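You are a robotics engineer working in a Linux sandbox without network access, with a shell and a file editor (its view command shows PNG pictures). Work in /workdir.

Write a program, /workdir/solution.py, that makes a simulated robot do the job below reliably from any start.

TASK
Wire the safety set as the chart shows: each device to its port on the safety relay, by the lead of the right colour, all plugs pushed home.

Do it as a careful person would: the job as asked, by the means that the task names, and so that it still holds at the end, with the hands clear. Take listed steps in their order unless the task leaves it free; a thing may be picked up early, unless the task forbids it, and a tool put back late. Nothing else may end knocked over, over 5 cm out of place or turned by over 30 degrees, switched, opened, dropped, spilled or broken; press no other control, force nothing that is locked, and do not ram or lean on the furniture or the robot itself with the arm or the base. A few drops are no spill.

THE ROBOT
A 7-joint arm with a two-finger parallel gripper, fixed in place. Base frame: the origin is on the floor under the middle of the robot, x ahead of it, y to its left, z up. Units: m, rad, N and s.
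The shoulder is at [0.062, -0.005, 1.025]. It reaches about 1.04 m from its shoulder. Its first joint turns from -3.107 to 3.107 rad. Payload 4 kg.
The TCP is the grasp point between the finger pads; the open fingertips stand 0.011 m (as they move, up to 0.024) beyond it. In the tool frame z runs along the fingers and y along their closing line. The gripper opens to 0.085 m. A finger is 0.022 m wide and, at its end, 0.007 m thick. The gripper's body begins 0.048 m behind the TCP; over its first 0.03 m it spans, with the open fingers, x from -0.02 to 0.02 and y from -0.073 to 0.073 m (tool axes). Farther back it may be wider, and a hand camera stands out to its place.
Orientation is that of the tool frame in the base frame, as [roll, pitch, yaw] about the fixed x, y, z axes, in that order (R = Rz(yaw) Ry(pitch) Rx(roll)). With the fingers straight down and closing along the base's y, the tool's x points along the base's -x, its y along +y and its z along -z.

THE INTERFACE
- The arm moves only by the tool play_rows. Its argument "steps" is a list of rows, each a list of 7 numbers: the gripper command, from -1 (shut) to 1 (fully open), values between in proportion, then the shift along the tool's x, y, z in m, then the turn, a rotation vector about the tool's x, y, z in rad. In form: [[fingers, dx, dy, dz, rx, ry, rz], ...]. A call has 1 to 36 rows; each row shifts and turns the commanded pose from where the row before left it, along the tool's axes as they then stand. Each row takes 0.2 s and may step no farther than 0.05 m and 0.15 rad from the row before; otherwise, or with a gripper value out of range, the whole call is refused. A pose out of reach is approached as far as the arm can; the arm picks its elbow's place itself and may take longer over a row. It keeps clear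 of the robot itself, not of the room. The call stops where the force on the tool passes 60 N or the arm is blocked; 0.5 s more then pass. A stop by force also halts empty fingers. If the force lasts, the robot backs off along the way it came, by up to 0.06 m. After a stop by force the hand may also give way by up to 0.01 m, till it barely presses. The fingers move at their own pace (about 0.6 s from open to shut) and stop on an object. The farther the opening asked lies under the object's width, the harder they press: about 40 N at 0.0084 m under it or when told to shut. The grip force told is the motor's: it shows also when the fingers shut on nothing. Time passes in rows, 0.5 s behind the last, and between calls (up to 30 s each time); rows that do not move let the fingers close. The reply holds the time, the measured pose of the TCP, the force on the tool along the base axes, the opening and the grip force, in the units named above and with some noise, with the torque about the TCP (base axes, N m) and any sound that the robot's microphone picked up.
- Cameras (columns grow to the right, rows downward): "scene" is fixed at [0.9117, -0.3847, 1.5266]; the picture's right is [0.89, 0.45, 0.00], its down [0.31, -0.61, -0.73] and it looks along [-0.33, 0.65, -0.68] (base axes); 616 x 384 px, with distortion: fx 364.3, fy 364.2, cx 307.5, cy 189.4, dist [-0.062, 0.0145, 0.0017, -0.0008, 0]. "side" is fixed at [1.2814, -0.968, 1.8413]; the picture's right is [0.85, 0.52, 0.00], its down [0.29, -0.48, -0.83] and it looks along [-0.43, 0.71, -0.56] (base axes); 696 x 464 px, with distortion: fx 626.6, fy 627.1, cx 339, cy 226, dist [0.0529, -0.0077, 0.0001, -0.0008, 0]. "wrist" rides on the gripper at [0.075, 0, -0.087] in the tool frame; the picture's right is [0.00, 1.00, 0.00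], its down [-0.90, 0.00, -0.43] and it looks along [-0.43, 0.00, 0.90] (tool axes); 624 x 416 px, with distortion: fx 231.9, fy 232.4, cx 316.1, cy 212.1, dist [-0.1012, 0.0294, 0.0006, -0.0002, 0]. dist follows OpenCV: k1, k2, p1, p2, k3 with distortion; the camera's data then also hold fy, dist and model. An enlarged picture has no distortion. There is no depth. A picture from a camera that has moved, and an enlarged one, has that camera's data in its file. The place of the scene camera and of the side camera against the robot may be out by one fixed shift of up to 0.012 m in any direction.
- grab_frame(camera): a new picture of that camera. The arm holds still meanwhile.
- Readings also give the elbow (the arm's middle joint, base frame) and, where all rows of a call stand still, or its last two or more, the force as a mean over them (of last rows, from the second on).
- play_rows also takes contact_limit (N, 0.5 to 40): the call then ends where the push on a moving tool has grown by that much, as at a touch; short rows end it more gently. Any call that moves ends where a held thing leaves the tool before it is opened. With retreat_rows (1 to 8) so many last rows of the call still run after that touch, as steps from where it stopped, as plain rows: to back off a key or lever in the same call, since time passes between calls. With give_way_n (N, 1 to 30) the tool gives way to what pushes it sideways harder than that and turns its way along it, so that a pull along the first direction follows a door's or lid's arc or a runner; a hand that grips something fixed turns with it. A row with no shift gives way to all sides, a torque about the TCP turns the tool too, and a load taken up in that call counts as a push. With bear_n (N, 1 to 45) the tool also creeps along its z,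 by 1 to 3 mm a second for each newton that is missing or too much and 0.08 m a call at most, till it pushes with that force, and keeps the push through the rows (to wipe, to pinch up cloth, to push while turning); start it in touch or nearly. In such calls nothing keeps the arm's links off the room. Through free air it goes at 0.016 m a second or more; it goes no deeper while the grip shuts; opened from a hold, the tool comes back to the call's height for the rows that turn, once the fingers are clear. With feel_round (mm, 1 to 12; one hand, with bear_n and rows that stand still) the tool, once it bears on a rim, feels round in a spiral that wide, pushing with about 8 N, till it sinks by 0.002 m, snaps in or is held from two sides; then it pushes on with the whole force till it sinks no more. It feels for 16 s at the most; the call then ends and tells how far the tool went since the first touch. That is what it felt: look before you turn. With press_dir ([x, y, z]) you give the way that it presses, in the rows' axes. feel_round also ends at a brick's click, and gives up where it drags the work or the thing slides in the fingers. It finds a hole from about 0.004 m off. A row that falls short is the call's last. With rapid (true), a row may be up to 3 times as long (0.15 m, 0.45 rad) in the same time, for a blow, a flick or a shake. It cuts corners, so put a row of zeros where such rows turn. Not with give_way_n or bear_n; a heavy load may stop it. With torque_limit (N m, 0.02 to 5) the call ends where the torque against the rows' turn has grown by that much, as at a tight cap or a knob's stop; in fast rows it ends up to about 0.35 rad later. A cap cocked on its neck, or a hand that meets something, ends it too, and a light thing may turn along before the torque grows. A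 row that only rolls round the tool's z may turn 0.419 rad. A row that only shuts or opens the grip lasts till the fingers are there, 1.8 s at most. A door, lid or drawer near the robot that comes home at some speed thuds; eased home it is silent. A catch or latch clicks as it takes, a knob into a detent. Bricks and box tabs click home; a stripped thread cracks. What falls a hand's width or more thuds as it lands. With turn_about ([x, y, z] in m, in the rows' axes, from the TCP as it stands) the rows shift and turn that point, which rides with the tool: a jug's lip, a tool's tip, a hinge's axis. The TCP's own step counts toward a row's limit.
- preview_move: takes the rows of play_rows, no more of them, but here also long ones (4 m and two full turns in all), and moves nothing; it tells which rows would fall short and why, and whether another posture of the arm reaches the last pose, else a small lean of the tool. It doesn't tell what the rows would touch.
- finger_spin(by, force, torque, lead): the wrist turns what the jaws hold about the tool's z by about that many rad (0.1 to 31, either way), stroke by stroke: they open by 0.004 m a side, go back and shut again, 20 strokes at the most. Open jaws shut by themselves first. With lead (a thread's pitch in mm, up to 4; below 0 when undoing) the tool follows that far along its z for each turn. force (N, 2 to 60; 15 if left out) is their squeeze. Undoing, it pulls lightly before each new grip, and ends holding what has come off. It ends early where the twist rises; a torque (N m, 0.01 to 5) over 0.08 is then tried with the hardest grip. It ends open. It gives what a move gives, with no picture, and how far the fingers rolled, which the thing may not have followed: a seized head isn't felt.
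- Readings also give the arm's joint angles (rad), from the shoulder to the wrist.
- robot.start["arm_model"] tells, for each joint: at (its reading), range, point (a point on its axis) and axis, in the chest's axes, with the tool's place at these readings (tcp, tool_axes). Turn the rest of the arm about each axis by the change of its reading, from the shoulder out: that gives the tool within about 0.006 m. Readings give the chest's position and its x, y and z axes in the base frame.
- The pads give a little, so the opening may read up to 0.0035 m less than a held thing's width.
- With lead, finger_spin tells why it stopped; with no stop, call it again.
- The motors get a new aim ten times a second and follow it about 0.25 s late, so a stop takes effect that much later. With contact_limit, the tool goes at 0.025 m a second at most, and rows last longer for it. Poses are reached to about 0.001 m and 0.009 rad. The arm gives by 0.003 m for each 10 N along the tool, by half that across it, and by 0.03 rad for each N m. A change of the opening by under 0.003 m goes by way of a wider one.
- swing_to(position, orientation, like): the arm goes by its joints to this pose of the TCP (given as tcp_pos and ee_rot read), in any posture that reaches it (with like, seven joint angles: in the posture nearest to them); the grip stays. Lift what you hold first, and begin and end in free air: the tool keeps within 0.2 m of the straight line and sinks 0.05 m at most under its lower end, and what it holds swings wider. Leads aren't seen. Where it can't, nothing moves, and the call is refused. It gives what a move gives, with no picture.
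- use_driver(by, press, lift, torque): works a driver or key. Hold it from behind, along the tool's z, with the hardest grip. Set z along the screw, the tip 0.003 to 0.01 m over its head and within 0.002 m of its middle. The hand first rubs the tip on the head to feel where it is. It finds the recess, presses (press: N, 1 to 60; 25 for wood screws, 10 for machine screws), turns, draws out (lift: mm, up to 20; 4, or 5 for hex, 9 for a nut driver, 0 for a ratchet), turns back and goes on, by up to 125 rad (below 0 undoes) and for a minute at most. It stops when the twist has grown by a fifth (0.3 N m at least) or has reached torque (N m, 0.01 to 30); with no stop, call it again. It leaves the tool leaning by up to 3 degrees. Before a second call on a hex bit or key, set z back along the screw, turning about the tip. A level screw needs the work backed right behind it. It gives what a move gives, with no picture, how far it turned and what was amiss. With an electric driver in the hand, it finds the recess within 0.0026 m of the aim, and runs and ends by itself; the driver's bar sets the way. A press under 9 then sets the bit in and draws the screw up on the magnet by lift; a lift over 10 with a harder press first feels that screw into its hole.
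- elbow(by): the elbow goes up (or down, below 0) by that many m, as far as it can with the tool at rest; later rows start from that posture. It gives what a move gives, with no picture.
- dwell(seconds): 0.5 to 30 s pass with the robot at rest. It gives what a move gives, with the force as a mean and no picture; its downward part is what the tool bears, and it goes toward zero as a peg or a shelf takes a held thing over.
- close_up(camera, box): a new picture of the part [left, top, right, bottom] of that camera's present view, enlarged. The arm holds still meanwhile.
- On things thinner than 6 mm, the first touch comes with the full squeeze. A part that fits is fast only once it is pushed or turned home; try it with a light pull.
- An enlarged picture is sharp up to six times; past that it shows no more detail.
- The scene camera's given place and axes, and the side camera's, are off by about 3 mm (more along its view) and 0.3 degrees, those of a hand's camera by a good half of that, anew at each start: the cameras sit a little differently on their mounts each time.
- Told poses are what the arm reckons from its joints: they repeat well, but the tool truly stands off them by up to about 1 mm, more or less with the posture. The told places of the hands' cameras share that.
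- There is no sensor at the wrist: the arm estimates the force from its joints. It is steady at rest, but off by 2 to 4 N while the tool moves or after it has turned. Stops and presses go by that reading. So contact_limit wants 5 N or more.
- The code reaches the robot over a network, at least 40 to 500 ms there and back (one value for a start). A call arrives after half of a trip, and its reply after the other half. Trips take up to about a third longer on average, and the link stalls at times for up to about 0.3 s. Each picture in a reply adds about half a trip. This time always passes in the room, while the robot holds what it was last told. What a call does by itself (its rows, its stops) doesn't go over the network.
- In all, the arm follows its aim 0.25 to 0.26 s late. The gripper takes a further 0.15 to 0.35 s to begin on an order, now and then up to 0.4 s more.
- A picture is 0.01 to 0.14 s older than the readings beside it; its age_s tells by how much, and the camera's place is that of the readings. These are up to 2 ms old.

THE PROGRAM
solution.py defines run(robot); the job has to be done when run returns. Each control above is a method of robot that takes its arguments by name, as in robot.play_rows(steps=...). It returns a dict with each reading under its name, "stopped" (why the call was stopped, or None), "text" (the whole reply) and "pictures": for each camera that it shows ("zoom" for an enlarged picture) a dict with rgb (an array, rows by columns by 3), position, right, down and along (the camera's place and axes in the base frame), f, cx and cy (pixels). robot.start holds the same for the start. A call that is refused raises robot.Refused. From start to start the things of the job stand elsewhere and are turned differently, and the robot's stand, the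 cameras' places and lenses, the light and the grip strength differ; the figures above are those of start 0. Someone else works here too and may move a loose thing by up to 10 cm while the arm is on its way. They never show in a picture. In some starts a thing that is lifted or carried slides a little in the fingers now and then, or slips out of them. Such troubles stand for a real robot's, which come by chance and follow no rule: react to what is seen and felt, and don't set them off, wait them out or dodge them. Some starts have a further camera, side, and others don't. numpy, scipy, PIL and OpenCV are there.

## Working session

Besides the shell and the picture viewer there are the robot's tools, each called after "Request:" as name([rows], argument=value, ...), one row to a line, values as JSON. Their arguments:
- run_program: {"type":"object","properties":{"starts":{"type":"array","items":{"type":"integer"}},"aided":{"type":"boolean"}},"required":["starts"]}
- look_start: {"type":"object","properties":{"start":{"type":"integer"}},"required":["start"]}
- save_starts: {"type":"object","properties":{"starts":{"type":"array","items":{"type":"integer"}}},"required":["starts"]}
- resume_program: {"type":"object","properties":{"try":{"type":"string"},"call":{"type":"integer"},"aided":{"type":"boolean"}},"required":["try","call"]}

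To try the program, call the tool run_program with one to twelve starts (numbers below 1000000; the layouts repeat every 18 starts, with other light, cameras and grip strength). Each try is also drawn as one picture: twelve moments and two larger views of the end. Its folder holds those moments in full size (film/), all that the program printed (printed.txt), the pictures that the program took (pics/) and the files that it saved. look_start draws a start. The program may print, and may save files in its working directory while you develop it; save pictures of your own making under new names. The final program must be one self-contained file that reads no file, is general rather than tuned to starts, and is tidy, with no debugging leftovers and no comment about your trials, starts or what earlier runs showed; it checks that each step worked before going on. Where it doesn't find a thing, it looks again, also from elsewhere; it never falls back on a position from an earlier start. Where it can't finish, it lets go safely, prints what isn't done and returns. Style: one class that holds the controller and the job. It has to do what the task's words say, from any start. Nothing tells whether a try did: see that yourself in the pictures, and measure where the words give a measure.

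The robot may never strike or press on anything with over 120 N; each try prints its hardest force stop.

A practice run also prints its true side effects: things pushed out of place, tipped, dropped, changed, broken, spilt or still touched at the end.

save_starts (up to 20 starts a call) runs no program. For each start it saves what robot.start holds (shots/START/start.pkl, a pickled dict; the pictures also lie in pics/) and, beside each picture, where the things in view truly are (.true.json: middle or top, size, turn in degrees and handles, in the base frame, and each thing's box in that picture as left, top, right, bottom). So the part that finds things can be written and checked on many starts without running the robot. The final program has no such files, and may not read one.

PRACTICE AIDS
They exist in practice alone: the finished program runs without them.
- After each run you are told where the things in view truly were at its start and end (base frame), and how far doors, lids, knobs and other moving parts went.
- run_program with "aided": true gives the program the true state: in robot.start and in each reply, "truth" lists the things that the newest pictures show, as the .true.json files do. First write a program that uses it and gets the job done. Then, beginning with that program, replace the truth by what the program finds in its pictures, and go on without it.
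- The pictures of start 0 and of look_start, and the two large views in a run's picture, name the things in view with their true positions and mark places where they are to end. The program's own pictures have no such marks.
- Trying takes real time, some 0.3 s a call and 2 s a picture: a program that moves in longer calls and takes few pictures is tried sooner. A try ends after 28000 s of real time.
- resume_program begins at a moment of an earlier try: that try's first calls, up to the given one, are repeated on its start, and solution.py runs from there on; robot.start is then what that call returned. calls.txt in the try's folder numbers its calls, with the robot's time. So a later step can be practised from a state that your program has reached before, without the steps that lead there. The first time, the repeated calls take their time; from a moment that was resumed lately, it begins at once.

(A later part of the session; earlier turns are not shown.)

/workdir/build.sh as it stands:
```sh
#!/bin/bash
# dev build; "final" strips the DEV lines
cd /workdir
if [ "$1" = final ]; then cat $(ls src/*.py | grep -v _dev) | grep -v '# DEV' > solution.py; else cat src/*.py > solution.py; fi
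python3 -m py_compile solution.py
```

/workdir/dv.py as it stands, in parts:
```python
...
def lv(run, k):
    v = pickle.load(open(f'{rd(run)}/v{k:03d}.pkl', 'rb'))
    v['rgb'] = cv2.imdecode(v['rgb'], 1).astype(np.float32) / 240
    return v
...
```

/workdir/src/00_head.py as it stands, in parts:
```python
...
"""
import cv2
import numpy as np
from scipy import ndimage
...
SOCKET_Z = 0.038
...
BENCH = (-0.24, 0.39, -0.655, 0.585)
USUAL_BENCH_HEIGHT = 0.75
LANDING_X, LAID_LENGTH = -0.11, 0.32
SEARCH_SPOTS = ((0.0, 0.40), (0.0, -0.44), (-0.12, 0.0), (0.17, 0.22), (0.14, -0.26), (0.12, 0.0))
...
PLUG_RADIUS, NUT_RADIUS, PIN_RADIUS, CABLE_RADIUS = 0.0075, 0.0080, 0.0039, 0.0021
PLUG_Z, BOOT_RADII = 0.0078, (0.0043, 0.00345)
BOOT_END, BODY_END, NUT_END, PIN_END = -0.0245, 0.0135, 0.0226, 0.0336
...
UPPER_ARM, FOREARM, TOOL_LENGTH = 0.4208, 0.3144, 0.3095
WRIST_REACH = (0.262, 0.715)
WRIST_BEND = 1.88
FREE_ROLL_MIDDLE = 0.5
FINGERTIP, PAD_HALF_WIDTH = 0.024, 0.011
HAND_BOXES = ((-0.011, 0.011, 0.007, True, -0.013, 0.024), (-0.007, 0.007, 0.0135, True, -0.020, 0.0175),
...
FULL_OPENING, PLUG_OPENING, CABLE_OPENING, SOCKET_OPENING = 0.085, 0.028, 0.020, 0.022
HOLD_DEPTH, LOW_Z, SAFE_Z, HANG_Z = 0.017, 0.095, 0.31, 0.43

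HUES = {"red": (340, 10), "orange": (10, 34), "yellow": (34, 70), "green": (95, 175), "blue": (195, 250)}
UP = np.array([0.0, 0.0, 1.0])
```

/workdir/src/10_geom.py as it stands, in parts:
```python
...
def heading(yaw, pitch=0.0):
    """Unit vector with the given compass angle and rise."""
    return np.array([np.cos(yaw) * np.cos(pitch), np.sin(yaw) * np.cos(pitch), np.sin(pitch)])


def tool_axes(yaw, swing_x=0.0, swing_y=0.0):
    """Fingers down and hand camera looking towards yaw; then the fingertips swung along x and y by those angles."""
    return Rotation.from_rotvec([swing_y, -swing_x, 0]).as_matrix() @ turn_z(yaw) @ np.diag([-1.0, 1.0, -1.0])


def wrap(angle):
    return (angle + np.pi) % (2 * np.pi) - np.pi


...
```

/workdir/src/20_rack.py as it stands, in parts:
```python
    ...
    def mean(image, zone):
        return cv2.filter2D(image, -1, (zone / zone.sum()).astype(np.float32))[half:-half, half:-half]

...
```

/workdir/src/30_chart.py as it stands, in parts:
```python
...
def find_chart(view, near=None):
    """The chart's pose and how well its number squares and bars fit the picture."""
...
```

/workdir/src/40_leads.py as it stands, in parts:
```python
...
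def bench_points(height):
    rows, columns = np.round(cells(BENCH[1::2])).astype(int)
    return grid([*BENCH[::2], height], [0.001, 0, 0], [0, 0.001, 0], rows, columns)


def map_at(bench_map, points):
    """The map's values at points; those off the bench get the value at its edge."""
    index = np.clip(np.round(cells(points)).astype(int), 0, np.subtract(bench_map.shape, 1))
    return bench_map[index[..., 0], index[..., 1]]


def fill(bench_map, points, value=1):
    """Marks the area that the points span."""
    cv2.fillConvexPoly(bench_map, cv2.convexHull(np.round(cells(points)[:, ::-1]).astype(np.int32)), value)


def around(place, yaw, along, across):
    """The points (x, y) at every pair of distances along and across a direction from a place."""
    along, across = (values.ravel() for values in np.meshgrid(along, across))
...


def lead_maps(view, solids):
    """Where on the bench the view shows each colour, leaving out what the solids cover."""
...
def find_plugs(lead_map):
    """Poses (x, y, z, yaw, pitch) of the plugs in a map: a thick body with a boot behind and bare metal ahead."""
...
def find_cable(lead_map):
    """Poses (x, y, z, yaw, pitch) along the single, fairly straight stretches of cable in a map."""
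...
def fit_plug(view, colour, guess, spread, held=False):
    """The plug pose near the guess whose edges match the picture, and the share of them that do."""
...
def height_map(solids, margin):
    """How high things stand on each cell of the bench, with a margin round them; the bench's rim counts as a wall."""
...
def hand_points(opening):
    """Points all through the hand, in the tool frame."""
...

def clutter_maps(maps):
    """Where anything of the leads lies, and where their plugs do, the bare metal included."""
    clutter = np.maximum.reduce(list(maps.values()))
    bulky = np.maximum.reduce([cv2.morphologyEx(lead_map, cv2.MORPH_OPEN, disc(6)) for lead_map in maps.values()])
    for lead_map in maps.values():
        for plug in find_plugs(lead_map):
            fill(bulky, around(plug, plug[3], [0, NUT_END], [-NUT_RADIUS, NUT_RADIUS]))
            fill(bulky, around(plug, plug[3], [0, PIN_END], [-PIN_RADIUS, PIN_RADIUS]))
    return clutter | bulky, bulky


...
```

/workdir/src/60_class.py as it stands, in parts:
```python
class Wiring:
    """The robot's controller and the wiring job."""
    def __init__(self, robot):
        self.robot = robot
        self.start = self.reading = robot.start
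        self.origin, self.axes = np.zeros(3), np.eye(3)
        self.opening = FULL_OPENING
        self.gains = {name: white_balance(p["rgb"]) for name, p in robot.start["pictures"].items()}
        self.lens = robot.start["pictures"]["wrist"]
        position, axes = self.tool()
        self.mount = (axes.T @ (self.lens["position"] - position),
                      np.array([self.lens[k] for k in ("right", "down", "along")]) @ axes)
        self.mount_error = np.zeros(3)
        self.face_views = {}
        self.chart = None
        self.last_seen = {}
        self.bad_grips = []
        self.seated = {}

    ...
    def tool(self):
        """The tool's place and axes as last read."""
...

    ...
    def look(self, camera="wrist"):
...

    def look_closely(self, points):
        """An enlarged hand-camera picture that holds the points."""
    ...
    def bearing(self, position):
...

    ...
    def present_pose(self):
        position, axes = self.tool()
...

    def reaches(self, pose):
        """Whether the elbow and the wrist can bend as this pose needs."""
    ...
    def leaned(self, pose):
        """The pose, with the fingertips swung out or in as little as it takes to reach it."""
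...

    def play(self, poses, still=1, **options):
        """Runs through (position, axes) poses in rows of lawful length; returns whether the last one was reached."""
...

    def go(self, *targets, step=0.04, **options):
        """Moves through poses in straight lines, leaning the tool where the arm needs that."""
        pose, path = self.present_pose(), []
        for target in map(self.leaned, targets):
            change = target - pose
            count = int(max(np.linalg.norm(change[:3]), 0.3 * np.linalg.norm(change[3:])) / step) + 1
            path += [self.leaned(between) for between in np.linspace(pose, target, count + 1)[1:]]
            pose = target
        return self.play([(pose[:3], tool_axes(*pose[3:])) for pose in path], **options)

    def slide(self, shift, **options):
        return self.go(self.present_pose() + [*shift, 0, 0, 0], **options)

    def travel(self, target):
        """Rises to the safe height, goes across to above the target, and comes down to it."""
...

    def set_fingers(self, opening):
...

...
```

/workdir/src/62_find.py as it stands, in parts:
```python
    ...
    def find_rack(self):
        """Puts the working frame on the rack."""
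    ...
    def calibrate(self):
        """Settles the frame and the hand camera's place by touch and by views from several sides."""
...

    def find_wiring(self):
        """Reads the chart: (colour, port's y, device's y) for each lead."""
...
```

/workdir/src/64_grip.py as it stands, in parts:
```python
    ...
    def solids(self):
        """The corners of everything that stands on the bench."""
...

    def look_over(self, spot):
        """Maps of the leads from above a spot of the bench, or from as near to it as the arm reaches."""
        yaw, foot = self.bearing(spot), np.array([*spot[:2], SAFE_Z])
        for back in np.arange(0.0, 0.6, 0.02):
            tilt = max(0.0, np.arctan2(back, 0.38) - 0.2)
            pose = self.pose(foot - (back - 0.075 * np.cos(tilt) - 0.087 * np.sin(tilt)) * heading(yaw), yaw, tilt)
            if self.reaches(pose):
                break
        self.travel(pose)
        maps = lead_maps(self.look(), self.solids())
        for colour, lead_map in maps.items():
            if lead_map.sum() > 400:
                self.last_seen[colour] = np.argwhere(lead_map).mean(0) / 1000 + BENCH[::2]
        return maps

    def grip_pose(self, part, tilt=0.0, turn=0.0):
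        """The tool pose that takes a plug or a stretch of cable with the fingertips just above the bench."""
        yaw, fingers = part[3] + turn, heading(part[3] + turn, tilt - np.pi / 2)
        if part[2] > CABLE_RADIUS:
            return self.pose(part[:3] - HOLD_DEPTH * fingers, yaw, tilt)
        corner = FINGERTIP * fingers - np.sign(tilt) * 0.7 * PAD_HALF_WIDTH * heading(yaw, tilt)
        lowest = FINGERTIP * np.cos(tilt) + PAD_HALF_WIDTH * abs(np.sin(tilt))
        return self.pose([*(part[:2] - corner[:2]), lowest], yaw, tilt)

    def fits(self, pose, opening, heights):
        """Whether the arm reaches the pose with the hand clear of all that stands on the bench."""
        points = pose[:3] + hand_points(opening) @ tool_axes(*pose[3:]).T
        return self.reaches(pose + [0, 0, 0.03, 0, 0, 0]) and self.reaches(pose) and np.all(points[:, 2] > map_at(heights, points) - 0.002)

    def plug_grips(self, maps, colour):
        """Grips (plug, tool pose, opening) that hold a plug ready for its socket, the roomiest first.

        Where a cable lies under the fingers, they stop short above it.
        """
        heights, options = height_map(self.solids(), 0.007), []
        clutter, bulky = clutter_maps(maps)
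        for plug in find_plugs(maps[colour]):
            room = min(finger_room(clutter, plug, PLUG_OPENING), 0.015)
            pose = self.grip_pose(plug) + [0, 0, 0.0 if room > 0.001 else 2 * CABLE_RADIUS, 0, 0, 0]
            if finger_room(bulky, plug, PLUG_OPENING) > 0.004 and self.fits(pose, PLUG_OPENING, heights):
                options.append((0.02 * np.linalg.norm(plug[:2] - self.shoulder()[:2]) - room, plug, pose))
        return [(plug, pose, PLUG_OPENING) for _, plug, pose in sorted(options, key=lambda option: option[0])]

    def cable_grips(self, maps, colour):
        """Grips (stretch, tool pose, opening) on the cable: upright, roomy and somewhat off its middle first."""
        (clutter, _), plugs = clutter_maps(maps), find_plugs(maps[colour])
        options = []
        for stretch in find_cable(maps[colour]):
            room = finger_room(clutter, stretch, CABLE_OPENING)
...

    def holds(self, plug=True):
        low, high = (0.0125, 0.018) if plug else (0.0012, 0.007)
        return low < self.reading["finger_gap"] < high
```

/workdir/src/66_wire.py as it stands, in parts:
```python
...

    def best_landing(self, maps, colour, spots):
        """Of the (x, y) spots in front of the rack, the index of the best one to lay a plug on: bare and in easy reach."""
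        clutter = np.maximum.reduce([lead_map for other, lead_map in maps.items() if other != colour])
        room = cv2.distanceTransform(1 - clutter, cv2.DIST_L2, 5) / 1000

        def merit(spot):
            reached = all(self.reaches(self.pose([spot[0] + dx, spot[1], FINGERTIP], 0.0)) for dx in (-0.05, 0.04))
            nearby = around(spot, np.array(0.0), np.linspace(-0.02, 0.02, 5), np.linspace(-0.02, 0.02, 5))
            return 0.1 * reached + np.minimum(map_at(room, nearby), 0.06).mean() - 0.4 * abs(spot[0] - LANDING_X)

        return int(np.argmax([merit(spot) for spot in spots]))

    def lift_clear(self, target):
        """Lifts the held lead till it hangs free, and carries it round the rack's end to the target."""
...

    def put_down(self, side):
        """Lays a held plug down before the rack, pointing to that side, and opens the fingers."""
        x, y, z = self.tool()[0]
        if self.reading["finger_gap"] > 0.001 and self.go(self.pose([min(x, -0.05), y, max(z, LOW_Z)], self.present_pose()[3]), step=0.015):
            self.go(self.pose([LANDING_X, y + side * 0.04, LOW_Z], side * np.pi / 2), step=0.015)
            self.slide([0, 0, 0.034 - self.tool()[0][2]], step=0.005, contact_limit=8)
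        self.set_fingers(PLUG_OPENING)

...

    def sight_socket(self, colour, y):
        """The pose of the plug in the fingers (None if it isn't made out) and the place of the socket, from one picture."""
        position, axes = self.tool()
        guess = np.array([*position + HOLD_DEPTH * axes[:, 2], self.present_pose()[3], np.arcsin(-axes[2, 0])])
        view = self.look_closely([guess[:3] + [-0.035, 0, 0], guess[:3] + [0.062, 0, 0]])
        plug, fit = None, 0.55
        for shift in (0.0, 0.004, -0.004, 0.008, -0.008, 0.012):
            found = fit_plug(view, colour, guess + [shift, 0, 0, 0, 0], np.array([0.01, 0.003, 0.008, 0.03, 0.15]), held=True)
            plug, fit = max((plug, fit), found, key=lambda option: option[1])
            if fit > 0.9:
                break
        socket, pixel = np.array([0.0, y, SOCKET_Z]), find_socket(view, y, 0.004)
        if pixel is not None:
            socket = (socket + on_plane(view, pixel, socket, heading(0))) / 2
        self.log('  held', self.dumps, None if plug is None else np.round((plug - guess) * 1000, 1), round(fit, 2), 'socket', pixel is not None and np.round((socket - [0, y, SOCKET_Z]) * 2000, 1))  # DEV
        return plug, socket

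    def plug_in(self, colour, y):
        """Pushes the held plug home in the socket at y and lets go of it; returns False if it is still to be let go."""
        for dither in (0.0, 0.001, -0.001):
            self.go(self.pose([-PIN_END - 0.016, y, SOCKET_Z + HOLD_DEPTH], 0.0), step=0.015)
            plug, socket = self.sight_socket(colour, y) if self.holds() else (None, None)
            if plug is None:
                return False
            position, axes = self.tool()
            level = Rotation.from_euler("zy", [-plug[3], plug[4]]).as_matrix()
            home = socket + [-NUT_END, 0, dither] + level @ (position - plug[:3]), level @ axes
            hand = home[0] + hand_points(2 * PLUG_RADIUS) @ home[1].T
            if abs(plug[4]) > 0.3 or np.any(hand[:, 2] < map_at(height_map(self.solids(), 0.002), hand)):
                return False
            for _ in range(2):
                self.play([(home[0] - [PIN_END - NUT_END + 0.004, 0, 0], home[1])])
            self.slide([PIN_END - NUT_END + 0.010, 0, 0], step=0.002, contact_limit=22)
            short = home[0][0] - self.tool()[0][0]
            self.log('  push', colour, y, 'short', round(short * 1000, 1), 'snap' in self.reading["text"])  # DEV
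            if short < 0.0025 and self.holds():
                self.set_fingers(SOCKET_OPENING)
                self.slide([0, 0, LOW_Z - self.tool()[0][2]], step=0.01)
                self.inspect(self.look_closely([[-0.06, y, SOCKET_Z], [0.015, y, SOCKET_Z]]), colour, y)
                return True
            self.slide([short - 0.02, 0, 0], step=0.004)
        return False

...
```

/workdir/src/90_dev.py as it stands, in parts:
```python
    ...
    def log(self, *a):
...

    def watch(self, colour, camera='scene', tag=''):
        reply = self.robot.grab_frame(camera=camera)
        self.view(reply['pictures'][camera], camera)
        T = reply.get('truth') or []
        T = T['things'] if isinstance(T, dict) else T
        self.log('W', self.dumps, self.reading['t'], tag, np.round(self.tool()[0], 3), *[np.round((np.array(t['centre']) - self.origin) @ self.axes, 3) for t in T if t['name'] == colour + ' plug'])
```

View /workdir/pics/m.png

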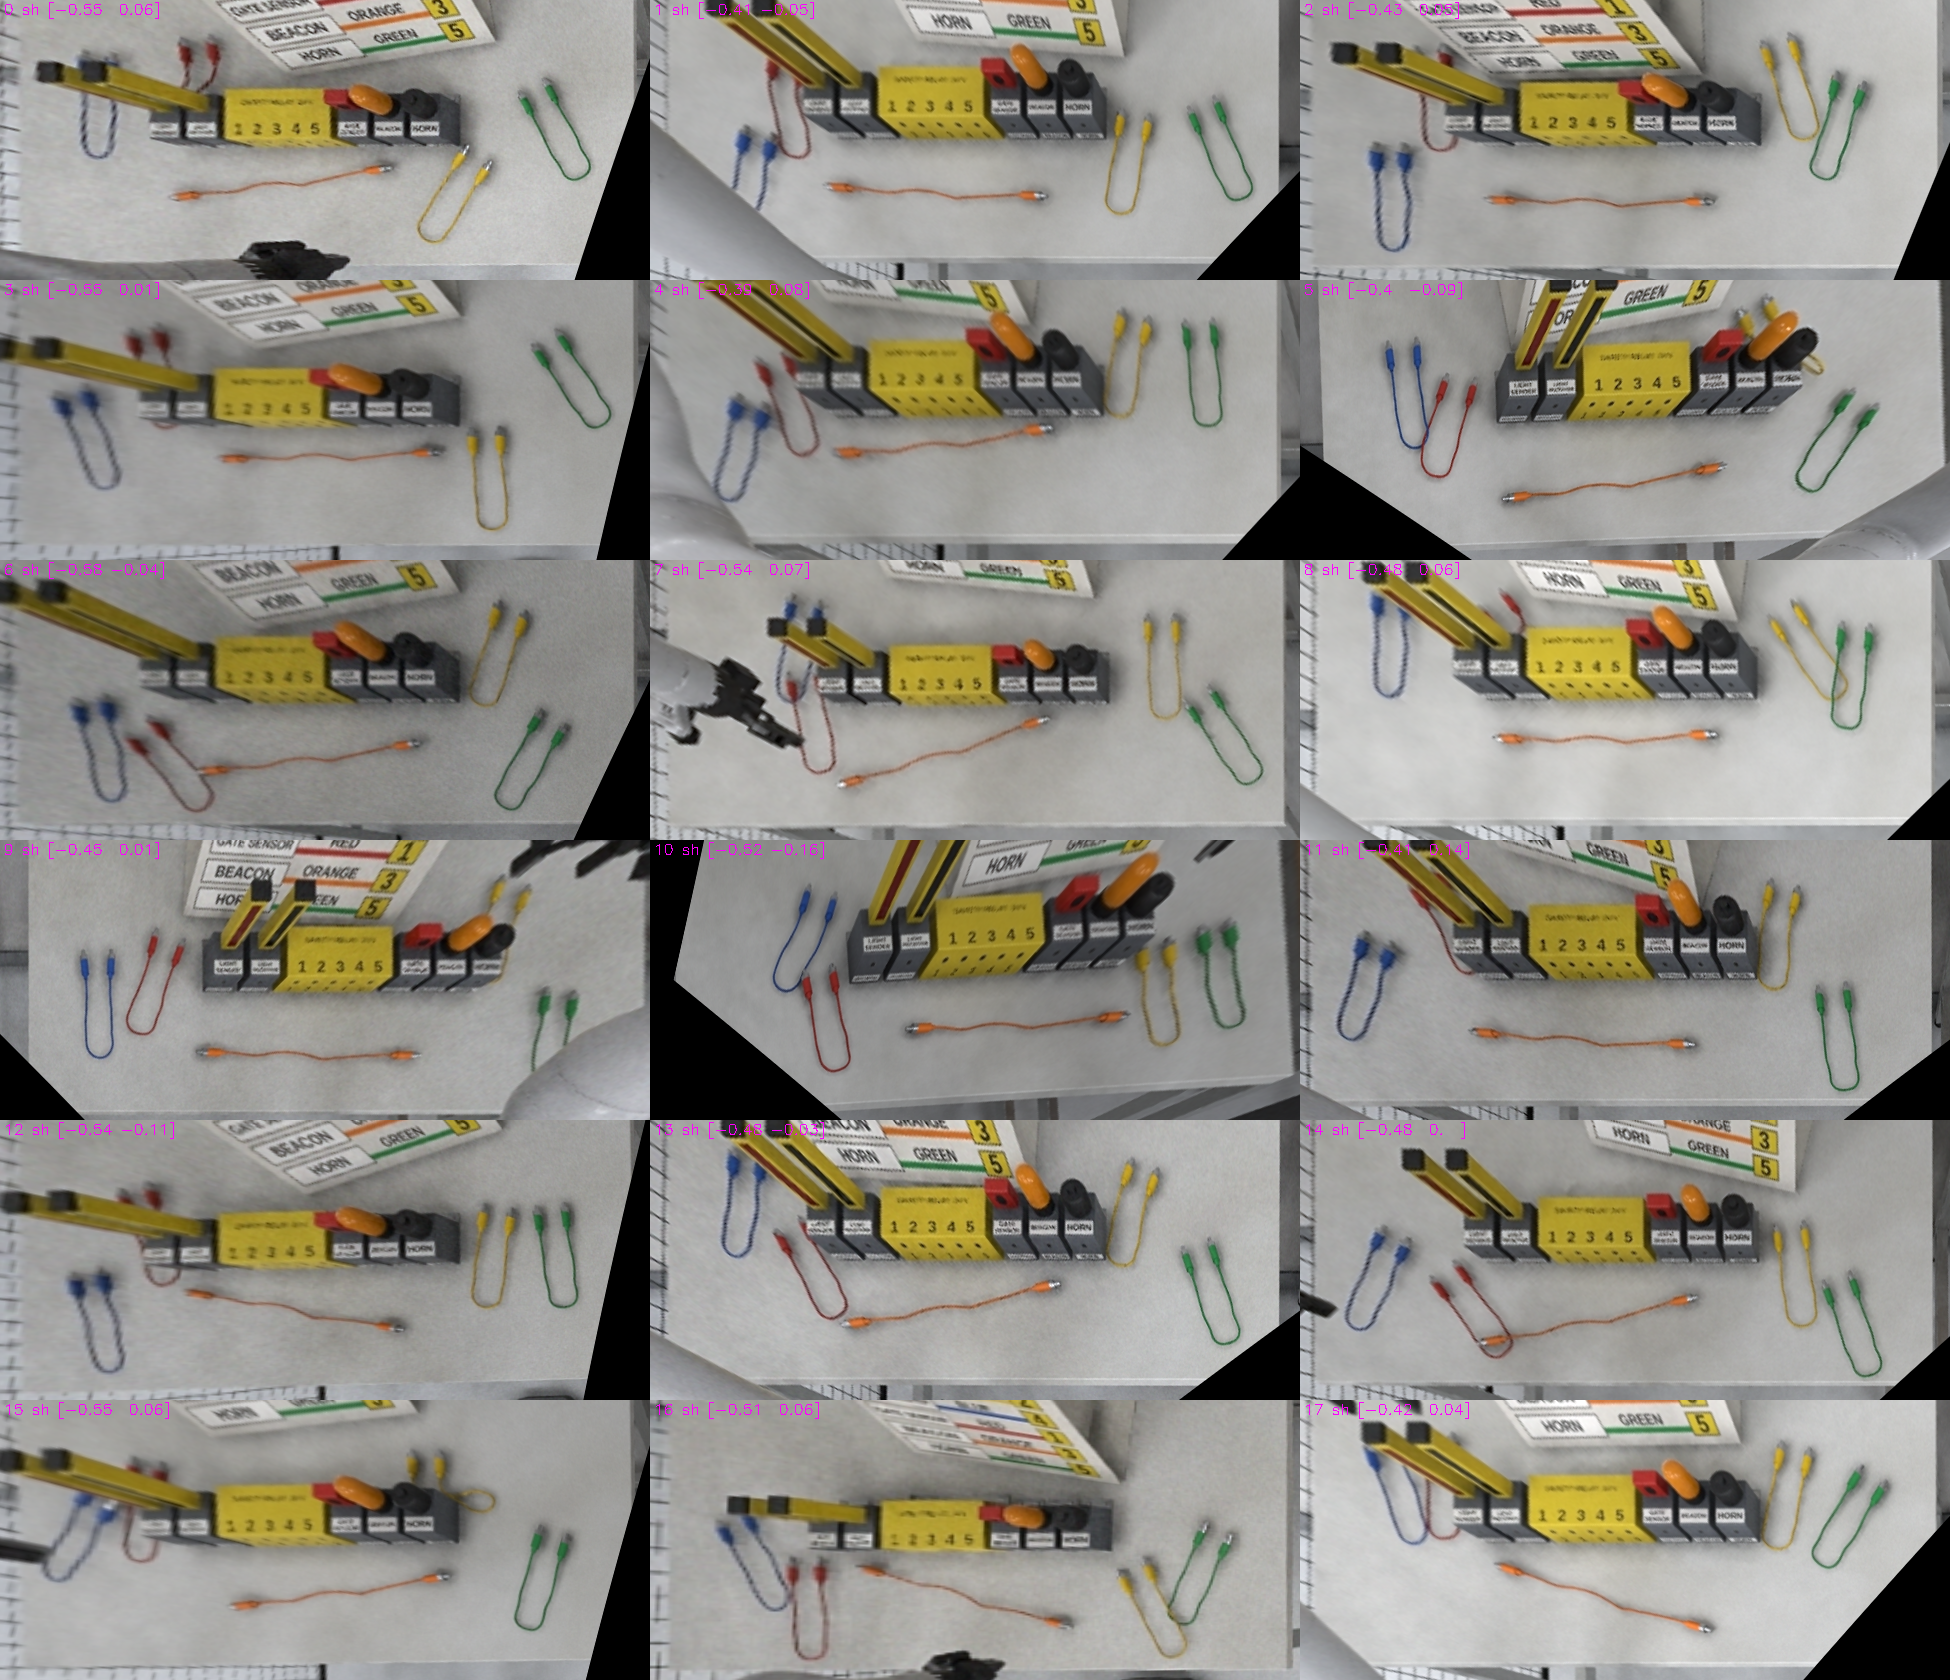

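```bash
cd /workdir && cp -r src /tmp/src_ctx3 && python3 - <<'E'
s=open('src/60_class.py').read()
a=s.index('    def go(self'); b=s.index('    def slide(self')
s=s[:a]+'''    def go(self, *targets, step=0.04, gently=False, **options):
        """Moves through poses in straight lines, leaning the tool where the arm needs that.

        Gently, the path is averaged over one swing of a hanging lead, which then stays calm.
        """
        path = self.present_pose()[None]
        for target in map(self.leaned, targets):
            change = target - path[-1]
            count = int(max(np.linalg.norm(change[:3]), 0.3 * np.linalg.norm(change[3:])) / step) + 1
            path = np.vstack([path, np.linspace(path[-1], target, count + 1)[1:]])
        if gently:
            path = np.pad(path, ((SWING_ROWS - 1,), (0,)), "edge")
            path = np.lib.stride_tricks.sliding_window_view(path, SWING_ROWS, 0).mean(2)
        return self.play([(pose[:3], tool_axes(*pose[3:])) for pose in map(self.leaned, path[1:])], **options)

'''+s[b:]
s=s.replace('''        self.last_seen = {}
''','''        self.maps = {}
        self.last_seen = {}
        self.hold = (HOLD_DEPTH, 0.0)
''')
open('src/60_class.py','w').write(s)
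s=open('src/00_head.py').read()
s=s.replace("WRIST_REACH = (0.262, 0.715)","WRIST_REACH = (0.262, 0.726)")
s=s.replace("HANG_Z = 0.017, 0.095, 0.31, 0.43","HANG_Z = 0.017, 0.095, 0.31, 0.45\nSWING_ROWS = 6")
s=s.replace("import cv2\n","from collections import Counter, namedtuple\n\nimport cv2\n")
s=s.replace("UP = np.array([0.0, 0.0, 1.0])\n","UP = np.array([0.0, 0.0, 1.0])\n\n# A hold on a plug or a stretch of cable, the fingers swung along it (tilt) and across it (roll).\nGrip = namedtuple(\"Grip\", \"part opening tilt roll\")\n")
open('src/00_head.py','w').write(s)

s=open('src/40_leads.py').read()
a=s.index('def clutter_maps')
s=s[:a]+'''def clutter_map(lead_maps):
    """Where anything of the leads lies, the bare metal of their plugs included."""
    clutter = np.zeros(bench_points(0).shape[:2], np.uint8)
    for lead_map in lead_maps:
        clutter |= lead_map
        for plug in find_plugs(lead_map):
            fill(clutter, around(plug, plug[3], [0, NUT_END], [-NUT_RADIUS, NUT_RADIUS]))
            fill(clutter, around(plug, plug[3], [0, PIN_END], [-PIN_RADIUS, PIN_RADIUS]))
    return clutter


def bare_width(own, others, part):
    """How wide the bench is bare across a plug or a stretch of cable, where the fingers would stand."""
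    across = np.arange(0.0, 0.04, 0.001)
    along = np.linspace(-1, 1, 14) * (PAD_HALF_WIDTH + 0.002)
    own, others = (sum(map_at(clutter, around(part, part[3], along, side * across)).reshape(len(across), -1).sum(1) for side in (-1, 1))
                   for clutter in (own, others))
    return 2 * np.append(across[others + own * (across > part[2] + 0.005) > 1], across[-1])[0]


def middle_of(lead_map):
    return np.argwhere(lead_map).mean(0) / 1000 + BENCH[::2]

'''
open('src/40_leads.py','w').write(s)

s=open('src/64_grip.py').read()
a=s.index('        self.travel(pose)\n        maps = lead_maps'); b=s.index('    def holds(')
s=s[:a]+'''        self.travel(pose)
        return self.survey()

    def survey(self):
        """Maps of the leads from where the hand is; those of the leads close by are kept."""
        view = self.look()
        maps = lead_maps(view, self.solids())
        for colour, lead_map in maps.items():
            if lead_map.sum() > 400 and (colour not in self.maps or np.linalg.norm(middle_of(lead_map) - view["eye"][:2]) < 0.35):
                self.maps[colour], self.last_seen[colour] = lead_map, middle_of(lead_map)
        return maps

    def drift(self, maps, colour):
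        """Takes a second look from the same place: the new maps, and the lead's speed (x, y) if it is sliding."""
        then = self.reading["t"]
        self.reading = self.robot.dwell(seconds=0.5)
        later = self.survey()
        speed = (middle_of(later[colour] if later[colour].any() else maps[colour]) - middle_of(maps[colour])) / (self.reading["t"] - then)
        self.log('  drift', colour, np.round(speed * 1000, 1), self.reading["t"] - then)  # DEV
        return later, speed * (np.linalg.norm(speed) > 0.002)

    def grip_pose(self, grip):
        """The tool pose that takes the grip's part with the fingertips just above the bench."""
        part = grip.part
        pose = self.pose(part[:3], part[3], grip.tilt) + [0, 0, 0, 0, *grip.roll * heading(part[3] + np.pi / 2)[:2]]
        axes = tool_axes(*pose[3:])
        overhang = np.abs(axes[2, :2]) @ [PAD_HALF_WIDTH, grip.opening / 2 + FINGER_THICKNESS]
        pose[:3] -= max(HOLD_DEPTH, FINGERTIP + (0.95 * part[2] - overhang) / axes[2, 2]) * axes[:, 2]
        return pose

    def fits(self, grip, heights):
        """Whether the arm reaches the grip, with the hand clear of all that stands on the bench on its way down."""
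        pose, hand = self.grip_pose(grip), hand_points(grip.opening)
        if not self.reaches(pose):
            return False
        way = np.linspace(pose, self.leaned(pose + [0, 0, SAFE_Z - pose[2], 0, 0, 0]), 9)[:5]
        return all(np.all(points[:, 2] > map_at(heights, points) - 0.002) for points in (at[:3] + hand @ tool_axes(*at[3:]).T for at in way))

    def best_grip(self, options, margins):
        """The cheapest of the (cost, grip) options that fits and hasn't failed twice; or None."""
        for margin in margins:
            heights = height_map(self.solids(), margin)
            for _, grip in sorted(options, key=lambda option: option[0]):
                if sum(np.linalg.norm(grip.part[:2] - bad) < 0.012 for bad in self.bad_grips) < 2 and self.fits(grip, heights):
                    return grip
        return None

    def plug_grip(self, maps, colour):
        """A grip that holds a plug ready for its socket: upright, roomy and near the robot if it can be."""
        others, options = clutter_map(maps[other] for other in maps if other != colour), []
        for plug in find_plugs(maps[colour]):
            width = bare_width(maps[colour], others, plug)
            opening = min(PLUG_OPENING, width - 2 * FINGER_THICKNESS - 0.002)
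            cost = 0.2 * np.linalg.norm(plug[:2] - self.shoulder()[:2]) - 5 * min(width, 0.06)
            options += [(cost + tilt + 2 * abs(roll), Grip(plug, opening, tilt, roll)) for tilt in (0.0, 0.1, 0.2, 0.3, 0.4) for roll in (0.0, 0.12, -0.12)
                        if opening > 0.020 and tilt + abs(roll) < 0.45]
        return self.best_grip(options, [0.007])

    def cable_grip(self, maps, colour):
        """A grip on the cable: upright, roomy and somewhat off its middle if it can be."""
        others, options = clutter_map(maps[other] for other in maps if other != colour), []
        plugs = find_plugs(maps[colour])
        for stretch in find_cable(maps[colour]):
            width = bare_width(maps[colour], others, stretch)
            opening = min(PLUG_OPENING, width - 2 * FINGER_THICKNESS - 0.006)
            from_plug = min((np.linalg.norm(plug[:2] - stretch[:2]) for plug in plugs), default=0.12)
            options += [(abs(from_plug - 0.12) - 2 * min(width, 0.06) + 0.3 * abs(tilt) + 0.2 * abs(skew),
                         Grip(stretch + [0, 0, 0, turn + skew, 0], opening, tilt, 0.0))
                        for tilt in (0.0, 0.15, -0.15, 0.3, 0.45, 0.6, 0.8) for turn in (0.0, np.pi) for skew in (0.0, 0.35, -0.35)
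                        if opening > 0.014 + 0.01 * abs(skew) and from_plug > 0.045]
        return self.best_grip(options, [0.018, 0.007])

    def pick(self, colour, grip):
        """Checks a planned grip from close by and takes it; returns whether the fingers hold the part."""
        part, is_plug = grip.part, grip.part[2] > CABLE_RADIUS
        self.log('pick', colour, *grip)  # DEV
        self.opening = grip.opening
        self.bad_grips.append(part[:2])
        if not self.travel(self.grip_pose(grip) + [0, 0, 0.04, 0, 0, 0]):
            return False
        view = self.look_closely(part[:3] + 0.045 * np.array([heading(angle) for angle in range(6)]))
        found = (find_plugs if is_plug else find_cable)(lead_maps(view, self.solids())[colour])
        seen = min(found, key=lambda seen: np.linalg.norm(seen[:2] - part[:2]), default=None)
        if seen is None or np.linalg.norm(seen[:2] - part[:2]) > (0.012 if is_plug else 0.02):
            self.log('  not there', self.dumps, seen)  # DEV
            return False
        if is_plug:
            seen, fit = fit_plug(view, colour, seen, np.array([0.005, 0.005, 0.005, 0.1, 0.1]))
            self.log('  fit', self.dumps, seen, fit)  # DEV
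            if fit < 0.5 or abs(wrap(seen[3] - part[3])) > 0.4:
                return False
            seen = np.array([*(seen[:2] - 0.0005 * heading(seen[3])[:2]), max(seen[2] - 0.001, PLUG_Z), *seen[3:]])
        else:
            seen[3] = part[3] + np.clip(wrap(2 * (seen[3] - part[3])) / 2, -0.05, 0.05)
        pose = self.grip_pose(grip._replace(part=seen))
        self.hold = (np.linalg.norm(pose[:3] - seen[:3]), grip.tilt)
        if self.go(pose + [0, 0, 0.018, 0, 0, 0]) and self.go(pose, step=0.005, contact_limit=10):
            self.set_fingers(0.0)
            if self.holds(is_plug):
                self.bad_grips.pop()
                return True
        self.log('  missed')  # DEV
        self.set_fingers(grip.opening)
        self.slide([0, 0, 0.05])
        return False

'''+s[b:]
open('src/64_grip.py','w').write(s)
s=open('src/00_head.py').read()
s=s.replace("FINGERTIP, PAD_HALF_WIDTH = 0.024, 0.011","FINGERTIP, PAD_HALF_WIDTH, FINGER_THICKNESS = 0.024, 0.011, 0.007")
open('src/00_head.py','w').write(s)
E
./build.sh; cat > t11.py <<'E'
# offline check of the grip planner on the survey views
from dv import *
import time
class W(Wiring):
    def __init__(s,v,chart): s.sh=v['shoulder']; s.chart=chart; s.seated={}; s.bad_grips=[]
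    def shoulder(s): return s.sh
for st in (3,8,12,14,15,17):
    w=W(lv((12,st),11),find_chart(lv((12,st),10))[0])
    for k,cols in ((11,('red','blue')),(12,('orange',)),(13,('yellow','green'))):
        maps=lead_maps(lv((12,st),k),w.solids())
        for c in cols:
            t=time.time();g=w.plug_grip(maps,c);t1=time.time()-t
            h=w.cable_grip(maps,c)
            f=lambda g: g and (np.round(g.part[[0,1,3]],2).tolist(),round(g.opening,3),g.tilt,g.roll)
            print(st,c,f(g),'| cable',f(h),round(t1,1),round(time.time()-t-t1,1))
E
python3 t11.py | sed 's/np.float64//g'
```

```text
3 red ([0.17, 0.34, 0.18], 0.028, 0.3, 0.0) | cable ([0.01, 0.31, 4.05], 0.028, 0.15, 0.0) 0.4 0.9
3 blue ([0.06, 0.43, 0.26], 0.028, 0.1, 0.0) | cable ([-0.07, 0.45, -2.8], 0.028, 0.0, 0.0) 0.4 0.5
3 orange ([-0.06, 0.14, 1.57], 0.028, 0.0, 0.0) | cable ([-0.06, 0.04, 5.29], 0.028, 0.45, 0.0) 0.4 1.8
3 yellow ([-0.04, -0.34, 0.06], 0.028, 0.0, 0.0) | cable ([-0.16, -0.34, -3.05], 0.028, 0.0, 0.0) 0.4 0.6
3 green None | cable ([-0.0, -0.58, 5.04], 0.028, 0.3, 0.0) 0.4 1.0
8 red None | cable ([0.08, 0.29, 4.3], 0.028, 0.3, 0.0) 0.4 0.6
8 blue ([0.19, 0.4, -0.08], 0.028, 0.3, 0.0) | cable ([0.07, 0.46, 3.11], 0.028, 0.0, 0.0) 0.4 0.5
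8 orange ([-0.08, 0.19, 1.54], 0.028, 0.0, 0.0) | cable ([-0.09, -0.04, 1.53], 0.028, 0.0, 0.0) 0.7 0.9
8 yellow None | cable ([0.03, -0.42, 0.66], 0.028, 0.0, 0.0) 0.4 0.7
8 green ([0.12, -0.48, -0.14], 0.028, 0.4, 0.0) | cable ([-0.03, -0.46, 3.05], 0.028, 0.0, 0.0) 0.4 0.7
12 red ([0.14, 0.36, 0.26], 0.028, 0.4, 0.0) | cable ([0.03, 0.33, 0.2], 0.028, 0.15, 0.0) 0.4 0.6
12 blue ([-0.02, 0.41, 0.18], 0.028, 0.1, 0.0) | cable ([-0.15, 0.44, -2.91], 0.028, 0.0, 0.0) 0.4 0.6
12 orange ([-0.12, -0.16, -1.77], 0.028, 0.0, 0.0) | cable ([-0.11, -0.05, 1.46], 0.028, 0.0, 0.0) 0.5 0.6
12 yellow ([0.08, -0.41, -0.2], 0.028, 0.0, 0.0) | cable ([-0.04, -0.39, 2.91], 0.028, 0.0, 0.0) 0.4 0.5
12 green ([0.08, -0.47, 0.09], 0.028, 0.1, 0.0) | cable ([-0.04, -0.48, -2.92], 0.028, 0.0, 0.0) 0.4 0.5
14 red ([-0.06, 0.33, 0.6], 0.028, 0.0, 0.0) | cable ([-0.15, 0.27, -2.59], 0.028, 0.0, 0.0) 0.4 0.5
14 blue ([0.02, 0.4, -0.43], 0.028, 0.0, 0.0) | cable ([-0.09, 0.46, 2.62], 0.028, 0.0, 0.0) 0.4 0.5
14 orange ([-0.08, -0.16, -1.34], 0.028, 0.0, 0.0) | cable ([-0.11, -0.04, 1.85], 0.028, 0.0, 0.0) 0.4 0.5
14 yellow ([0.05, -0.4, 0.12], 0.028, 0.0, 0.0) | cable ([-0.08, -0.36, -2.96], 0.028, 0.0, 0.0) 0.4 0.5
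14 green ([-0.05, -0.5, 0.35], 0.028, 0.0, 0.0) | cable ([-0.17, -0.54, -2.82], 0.028, 0.0, 0.0) 0.3 0.5
15 red ([0.14, 0.29, -0.2], 0.028, 0.1, 0.0) | cable ([0.03, 0.37, 2.97], 0.028, 0.0, 0.0) 0.4 0.5
15 blue ([0.07, 0.39, -0.6], 0.028, 0.0, 0.0) | cable ([-0.03, 0.47, 2.45], 0.028, 0.0, 0.0) 0.3 0.5
15 orange ([-0.12, 0.12, 1.69], 0.028, 0.0, 0.0) | cable ([-0.09, -0.15, 1.82], 0.028, 0.0, 0.0) 0.4 0.5
15 yellow None | cable ([0.09, -0.37, 0.48], 0.028, 0.6, 0.0) 0.4 0.9
15 green ([0.0, -0.47, -0.31], 0.028, 0.2, 0.0) | cable ([-0.13, -0.48, 2.7], 0.028, 0.0, 0.0) 0.4 0.5
17 red ([0.19, 0.3, -0.03], 0.028, 0.0, 0.0) | cable ([0.02, 0.31, 5.25], 0.028, 0.0, 0.0) 0.4 0.6
17 blue ([0.18, 0.41, 0.26], 0.028, 0.1, 0.0) | cable ([0.05, 0.43, -2.81], 0.028, 0.0, 0.0) 0.4 0.5
17 orange ([-0.17, -0.18, -1.85], 0.028, 0.0, 0.0) | cable ([-0.14, -0.07, 1.37], 0.028, 0.0, 0.0) 0.4 0.5
17 yellow ([0.17, -0.35, -0.2], 0.028, 0.0, 0.0) | cable ([0.11, -0.39, 2.9], 0.028, 0.0, 0.0) 0.3 0.6
17 green ([0.12, -0.5, -0.57], 0.028, 0.2, 0.0) | cable ([0.02, -0.43, 2.72], 0.028, 0.0, 0.0) 0.3 0.5
```

```bash
cd /workdir && python3 - <<'E'
s=open('src/66_wire.py').read()
a=s.index('    def best_landing'); b=s.index('    def put_down')
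s=s[:a]+'''    def lift_clear(self):
        """Lifts the held lead straight up till it hangs free, and carries it round the rack's end to the front."""
        here = self.present_pose()
        x, y = here[:2] - max(0.0, np.linalg.norm(here[:2] - self.shoulder()[:2]) - 0.78) * heading(self.bearing(here))[:2]
        way = [here + [0, 0, max(0.0, SAFE_Z - here[2]), 0, 0, 0], np.array([x, y, HANG_Z, *here[3:]])]
        if x > -0.05:
            y = y if x < -0.02 else max(y, 0.33) if y > 0 else min(y, -0.40)
            way += [np.array([x, y, HANG_Z, *here[3:]]), np.array([LANDING_X, y, HANG_Z, *here[3:]])]
        return self.go(*way, gently=True)

    def lay_out(self, start, yaw, drop, end):
        """Lets the lead's end down beside start and draws it towards yaw, so that it trails and can't roll that way.

        The lead hangs by drop from the fingers, which finish in the pose end.
        """
        way = [self.pose([*start + drop * along * heading(yaw)[:2], drop * height], yaw, self.hold[1]) for along, height in LAYING_PATH]
        return (self.go(way[0] + [0, 0, HANG_Z - way[0][2], 0, 0, 0], way[0], step=0.045, gently=True, still=3)
                and self.go(*way[1:], end, step=0.025, gently=True))

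'''+s[b:]
a=s.index('    def sight_socket'); b=s.index("        plug, fit = None, 0.55")
s=s[:a]+'''    def plug_pose(self, place):
        """The tool pose that holds the plug at a place, level and pointing at the rack."""
        depth, tilt = self.hold
        return self.pose(place - depth * heading(0.0, tilt - np.pi / 2), 0.0, tilt)

    def sight_socket(self, colour, y):
        """The pose of the plug in the fingers (None if it isn't made out) and the place of the socket, from one picture."""
        (position, axes), (depth, tilt) = self.tool(), self.hold
        guess = np.array([*position + depth * axes[:, 2], self.present_pose()[3], np.arcsin(-axes[2, 0]) - tilt])
        view = self.look_closely([guess[:3] + [-0.035, 0, 0], guess[:3] + [0.062, 0, 0]])
'''+s[b:]
s=s.replace("self.go(self.pose([-PIN_END - 0.016, y, SOCKET_Z + HOLD_DEPTH], 0.0), step=0.015)","self.go(self.plug_pose([-PIN_END - 0.016, y, SOCKET_Z]), step=0.015)")
open('src/66_wire.py','w').write(s)
s=open('src/00_head.py').read()
s=s.replace("LANDING_X, LAID_LENGTH = -0.11, 0.32","""LANDING_X, LAID_LENGTH, LEAD_DROP = -0.10, 0.335, 0.40
LAYING_PATH = ((0.0, 0.98), (0.10, 0.95), (0.25, 0.90), (0.42, 0.82), (0.75, 0.62), (0.92, 0.42))""")
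open('src/00_head.py','w').write(s)
E
cat > src/95_job.py <<'E'
    def run(self):
        self.find_rack()
        self.calibrate()
        wires = self.find_wiring()
        self.opening = PLUG_OPENING
        for spot in SEARCH_SPOTS[:3]:
            self.look_over(spot)
        def watch(c, n, tag):
            for _ in range(n):
                self.watch(c, tag=tag); self.reading = self.robot.dwell(seconds=2.5)
            self.watch(c, tag=tag)
        k = int(round(abs(self.origin[0] * 7919 + self.origin[1] * 104729) * 10))
        for i, c in enumerate(['blue', 'red', 'green', 'yellow']):
            variant = (i + k) % 3
            maps = self.look_over(self.last_seen[c])
            maps, speed = self.drift(maps, c)
            grip = self.plug_grip(maps, c) if variant == 2 else None
            grip = grip or self.cable_grip(maps, c)
            if not grip or not self.pick(c, grip): continue
            here = self.present_pose()
            side = np.sign(here[1])
            if variant == 0:
                self.go(here + [0, 0, 0.01, 0, 0, 0], here + [max(-0.15, -0.2 - here[0]), 0, 0.01, 0, 0, 0], step=0.02)
            elif variant == 1:
                self.go(here + [0, 0, 0.28, 0, 0, 0], gently=True)
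                self.go(here + [max(-0.15, -0.2 - here[0]), 0, 0.01, 0, 0, 0], gently=True, step=0.025)
            else:
                self.go(here + [0, 0, 0.06, 0, 0, 0], self.pose([-0.13, here[1] - side * 0.15, 0.08], -side * np.pi / 2), self.pose([-0.13, here[1] - side * 0.2, 0.035], -side * np.pi / 2), step=0.02)
            self.set_fingers(PLUG_OPENING); self.slide([0, 0, 0.1])
            watch(c, 3, f'{c} V{variant}')
        # lay-out trials with orange
        c = 'orange'
        maps = self.look_over(self.last_seen[c])
        grip = self.plug_grip(maps, c)
        if grip and self.pick(c, grip):
            for y, side in ((-0.21, 1), (0.142, -1), (-0.142, 1), (0.072, -1)):
                self.lift_clear()
                start = np.array([LANDING_X, y + side * LEAD_DROP])
                self.lay_out(start, -side * np.pi / 2, LEAD_DROP, self.plug_pose([-0.06, y, 0.078]))
                self.go(self.plug_pose([-0.04, y, 0.038]), step=0.015)
                watch(c, 2, f'lay {y} {side}')


def run(robot):
    try:
        Wiring(robot).run()
    except KeyboardInterrupt:
        print("dev limit")
E
python3 - <<'E'
s=open('/workdir/src/90_dev.py').read()
s=s.replace("*[np.round((np.array(t['centre']) - self.origin) @ self.axes, 3) for t in T","*[np.round([*(np.array(t['centre']) - self.origin) @ self.axes, (t['yaw'] + 90 - np.degrees(np.arctan2(self.axes[1, 0], self.axes[0, 0])) + 180) % 360 - 180], 3) for t in T")
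open('/workdir/src/90_dev.py','w').write(s)
E
./build.sh
```

```text
(no output)
```

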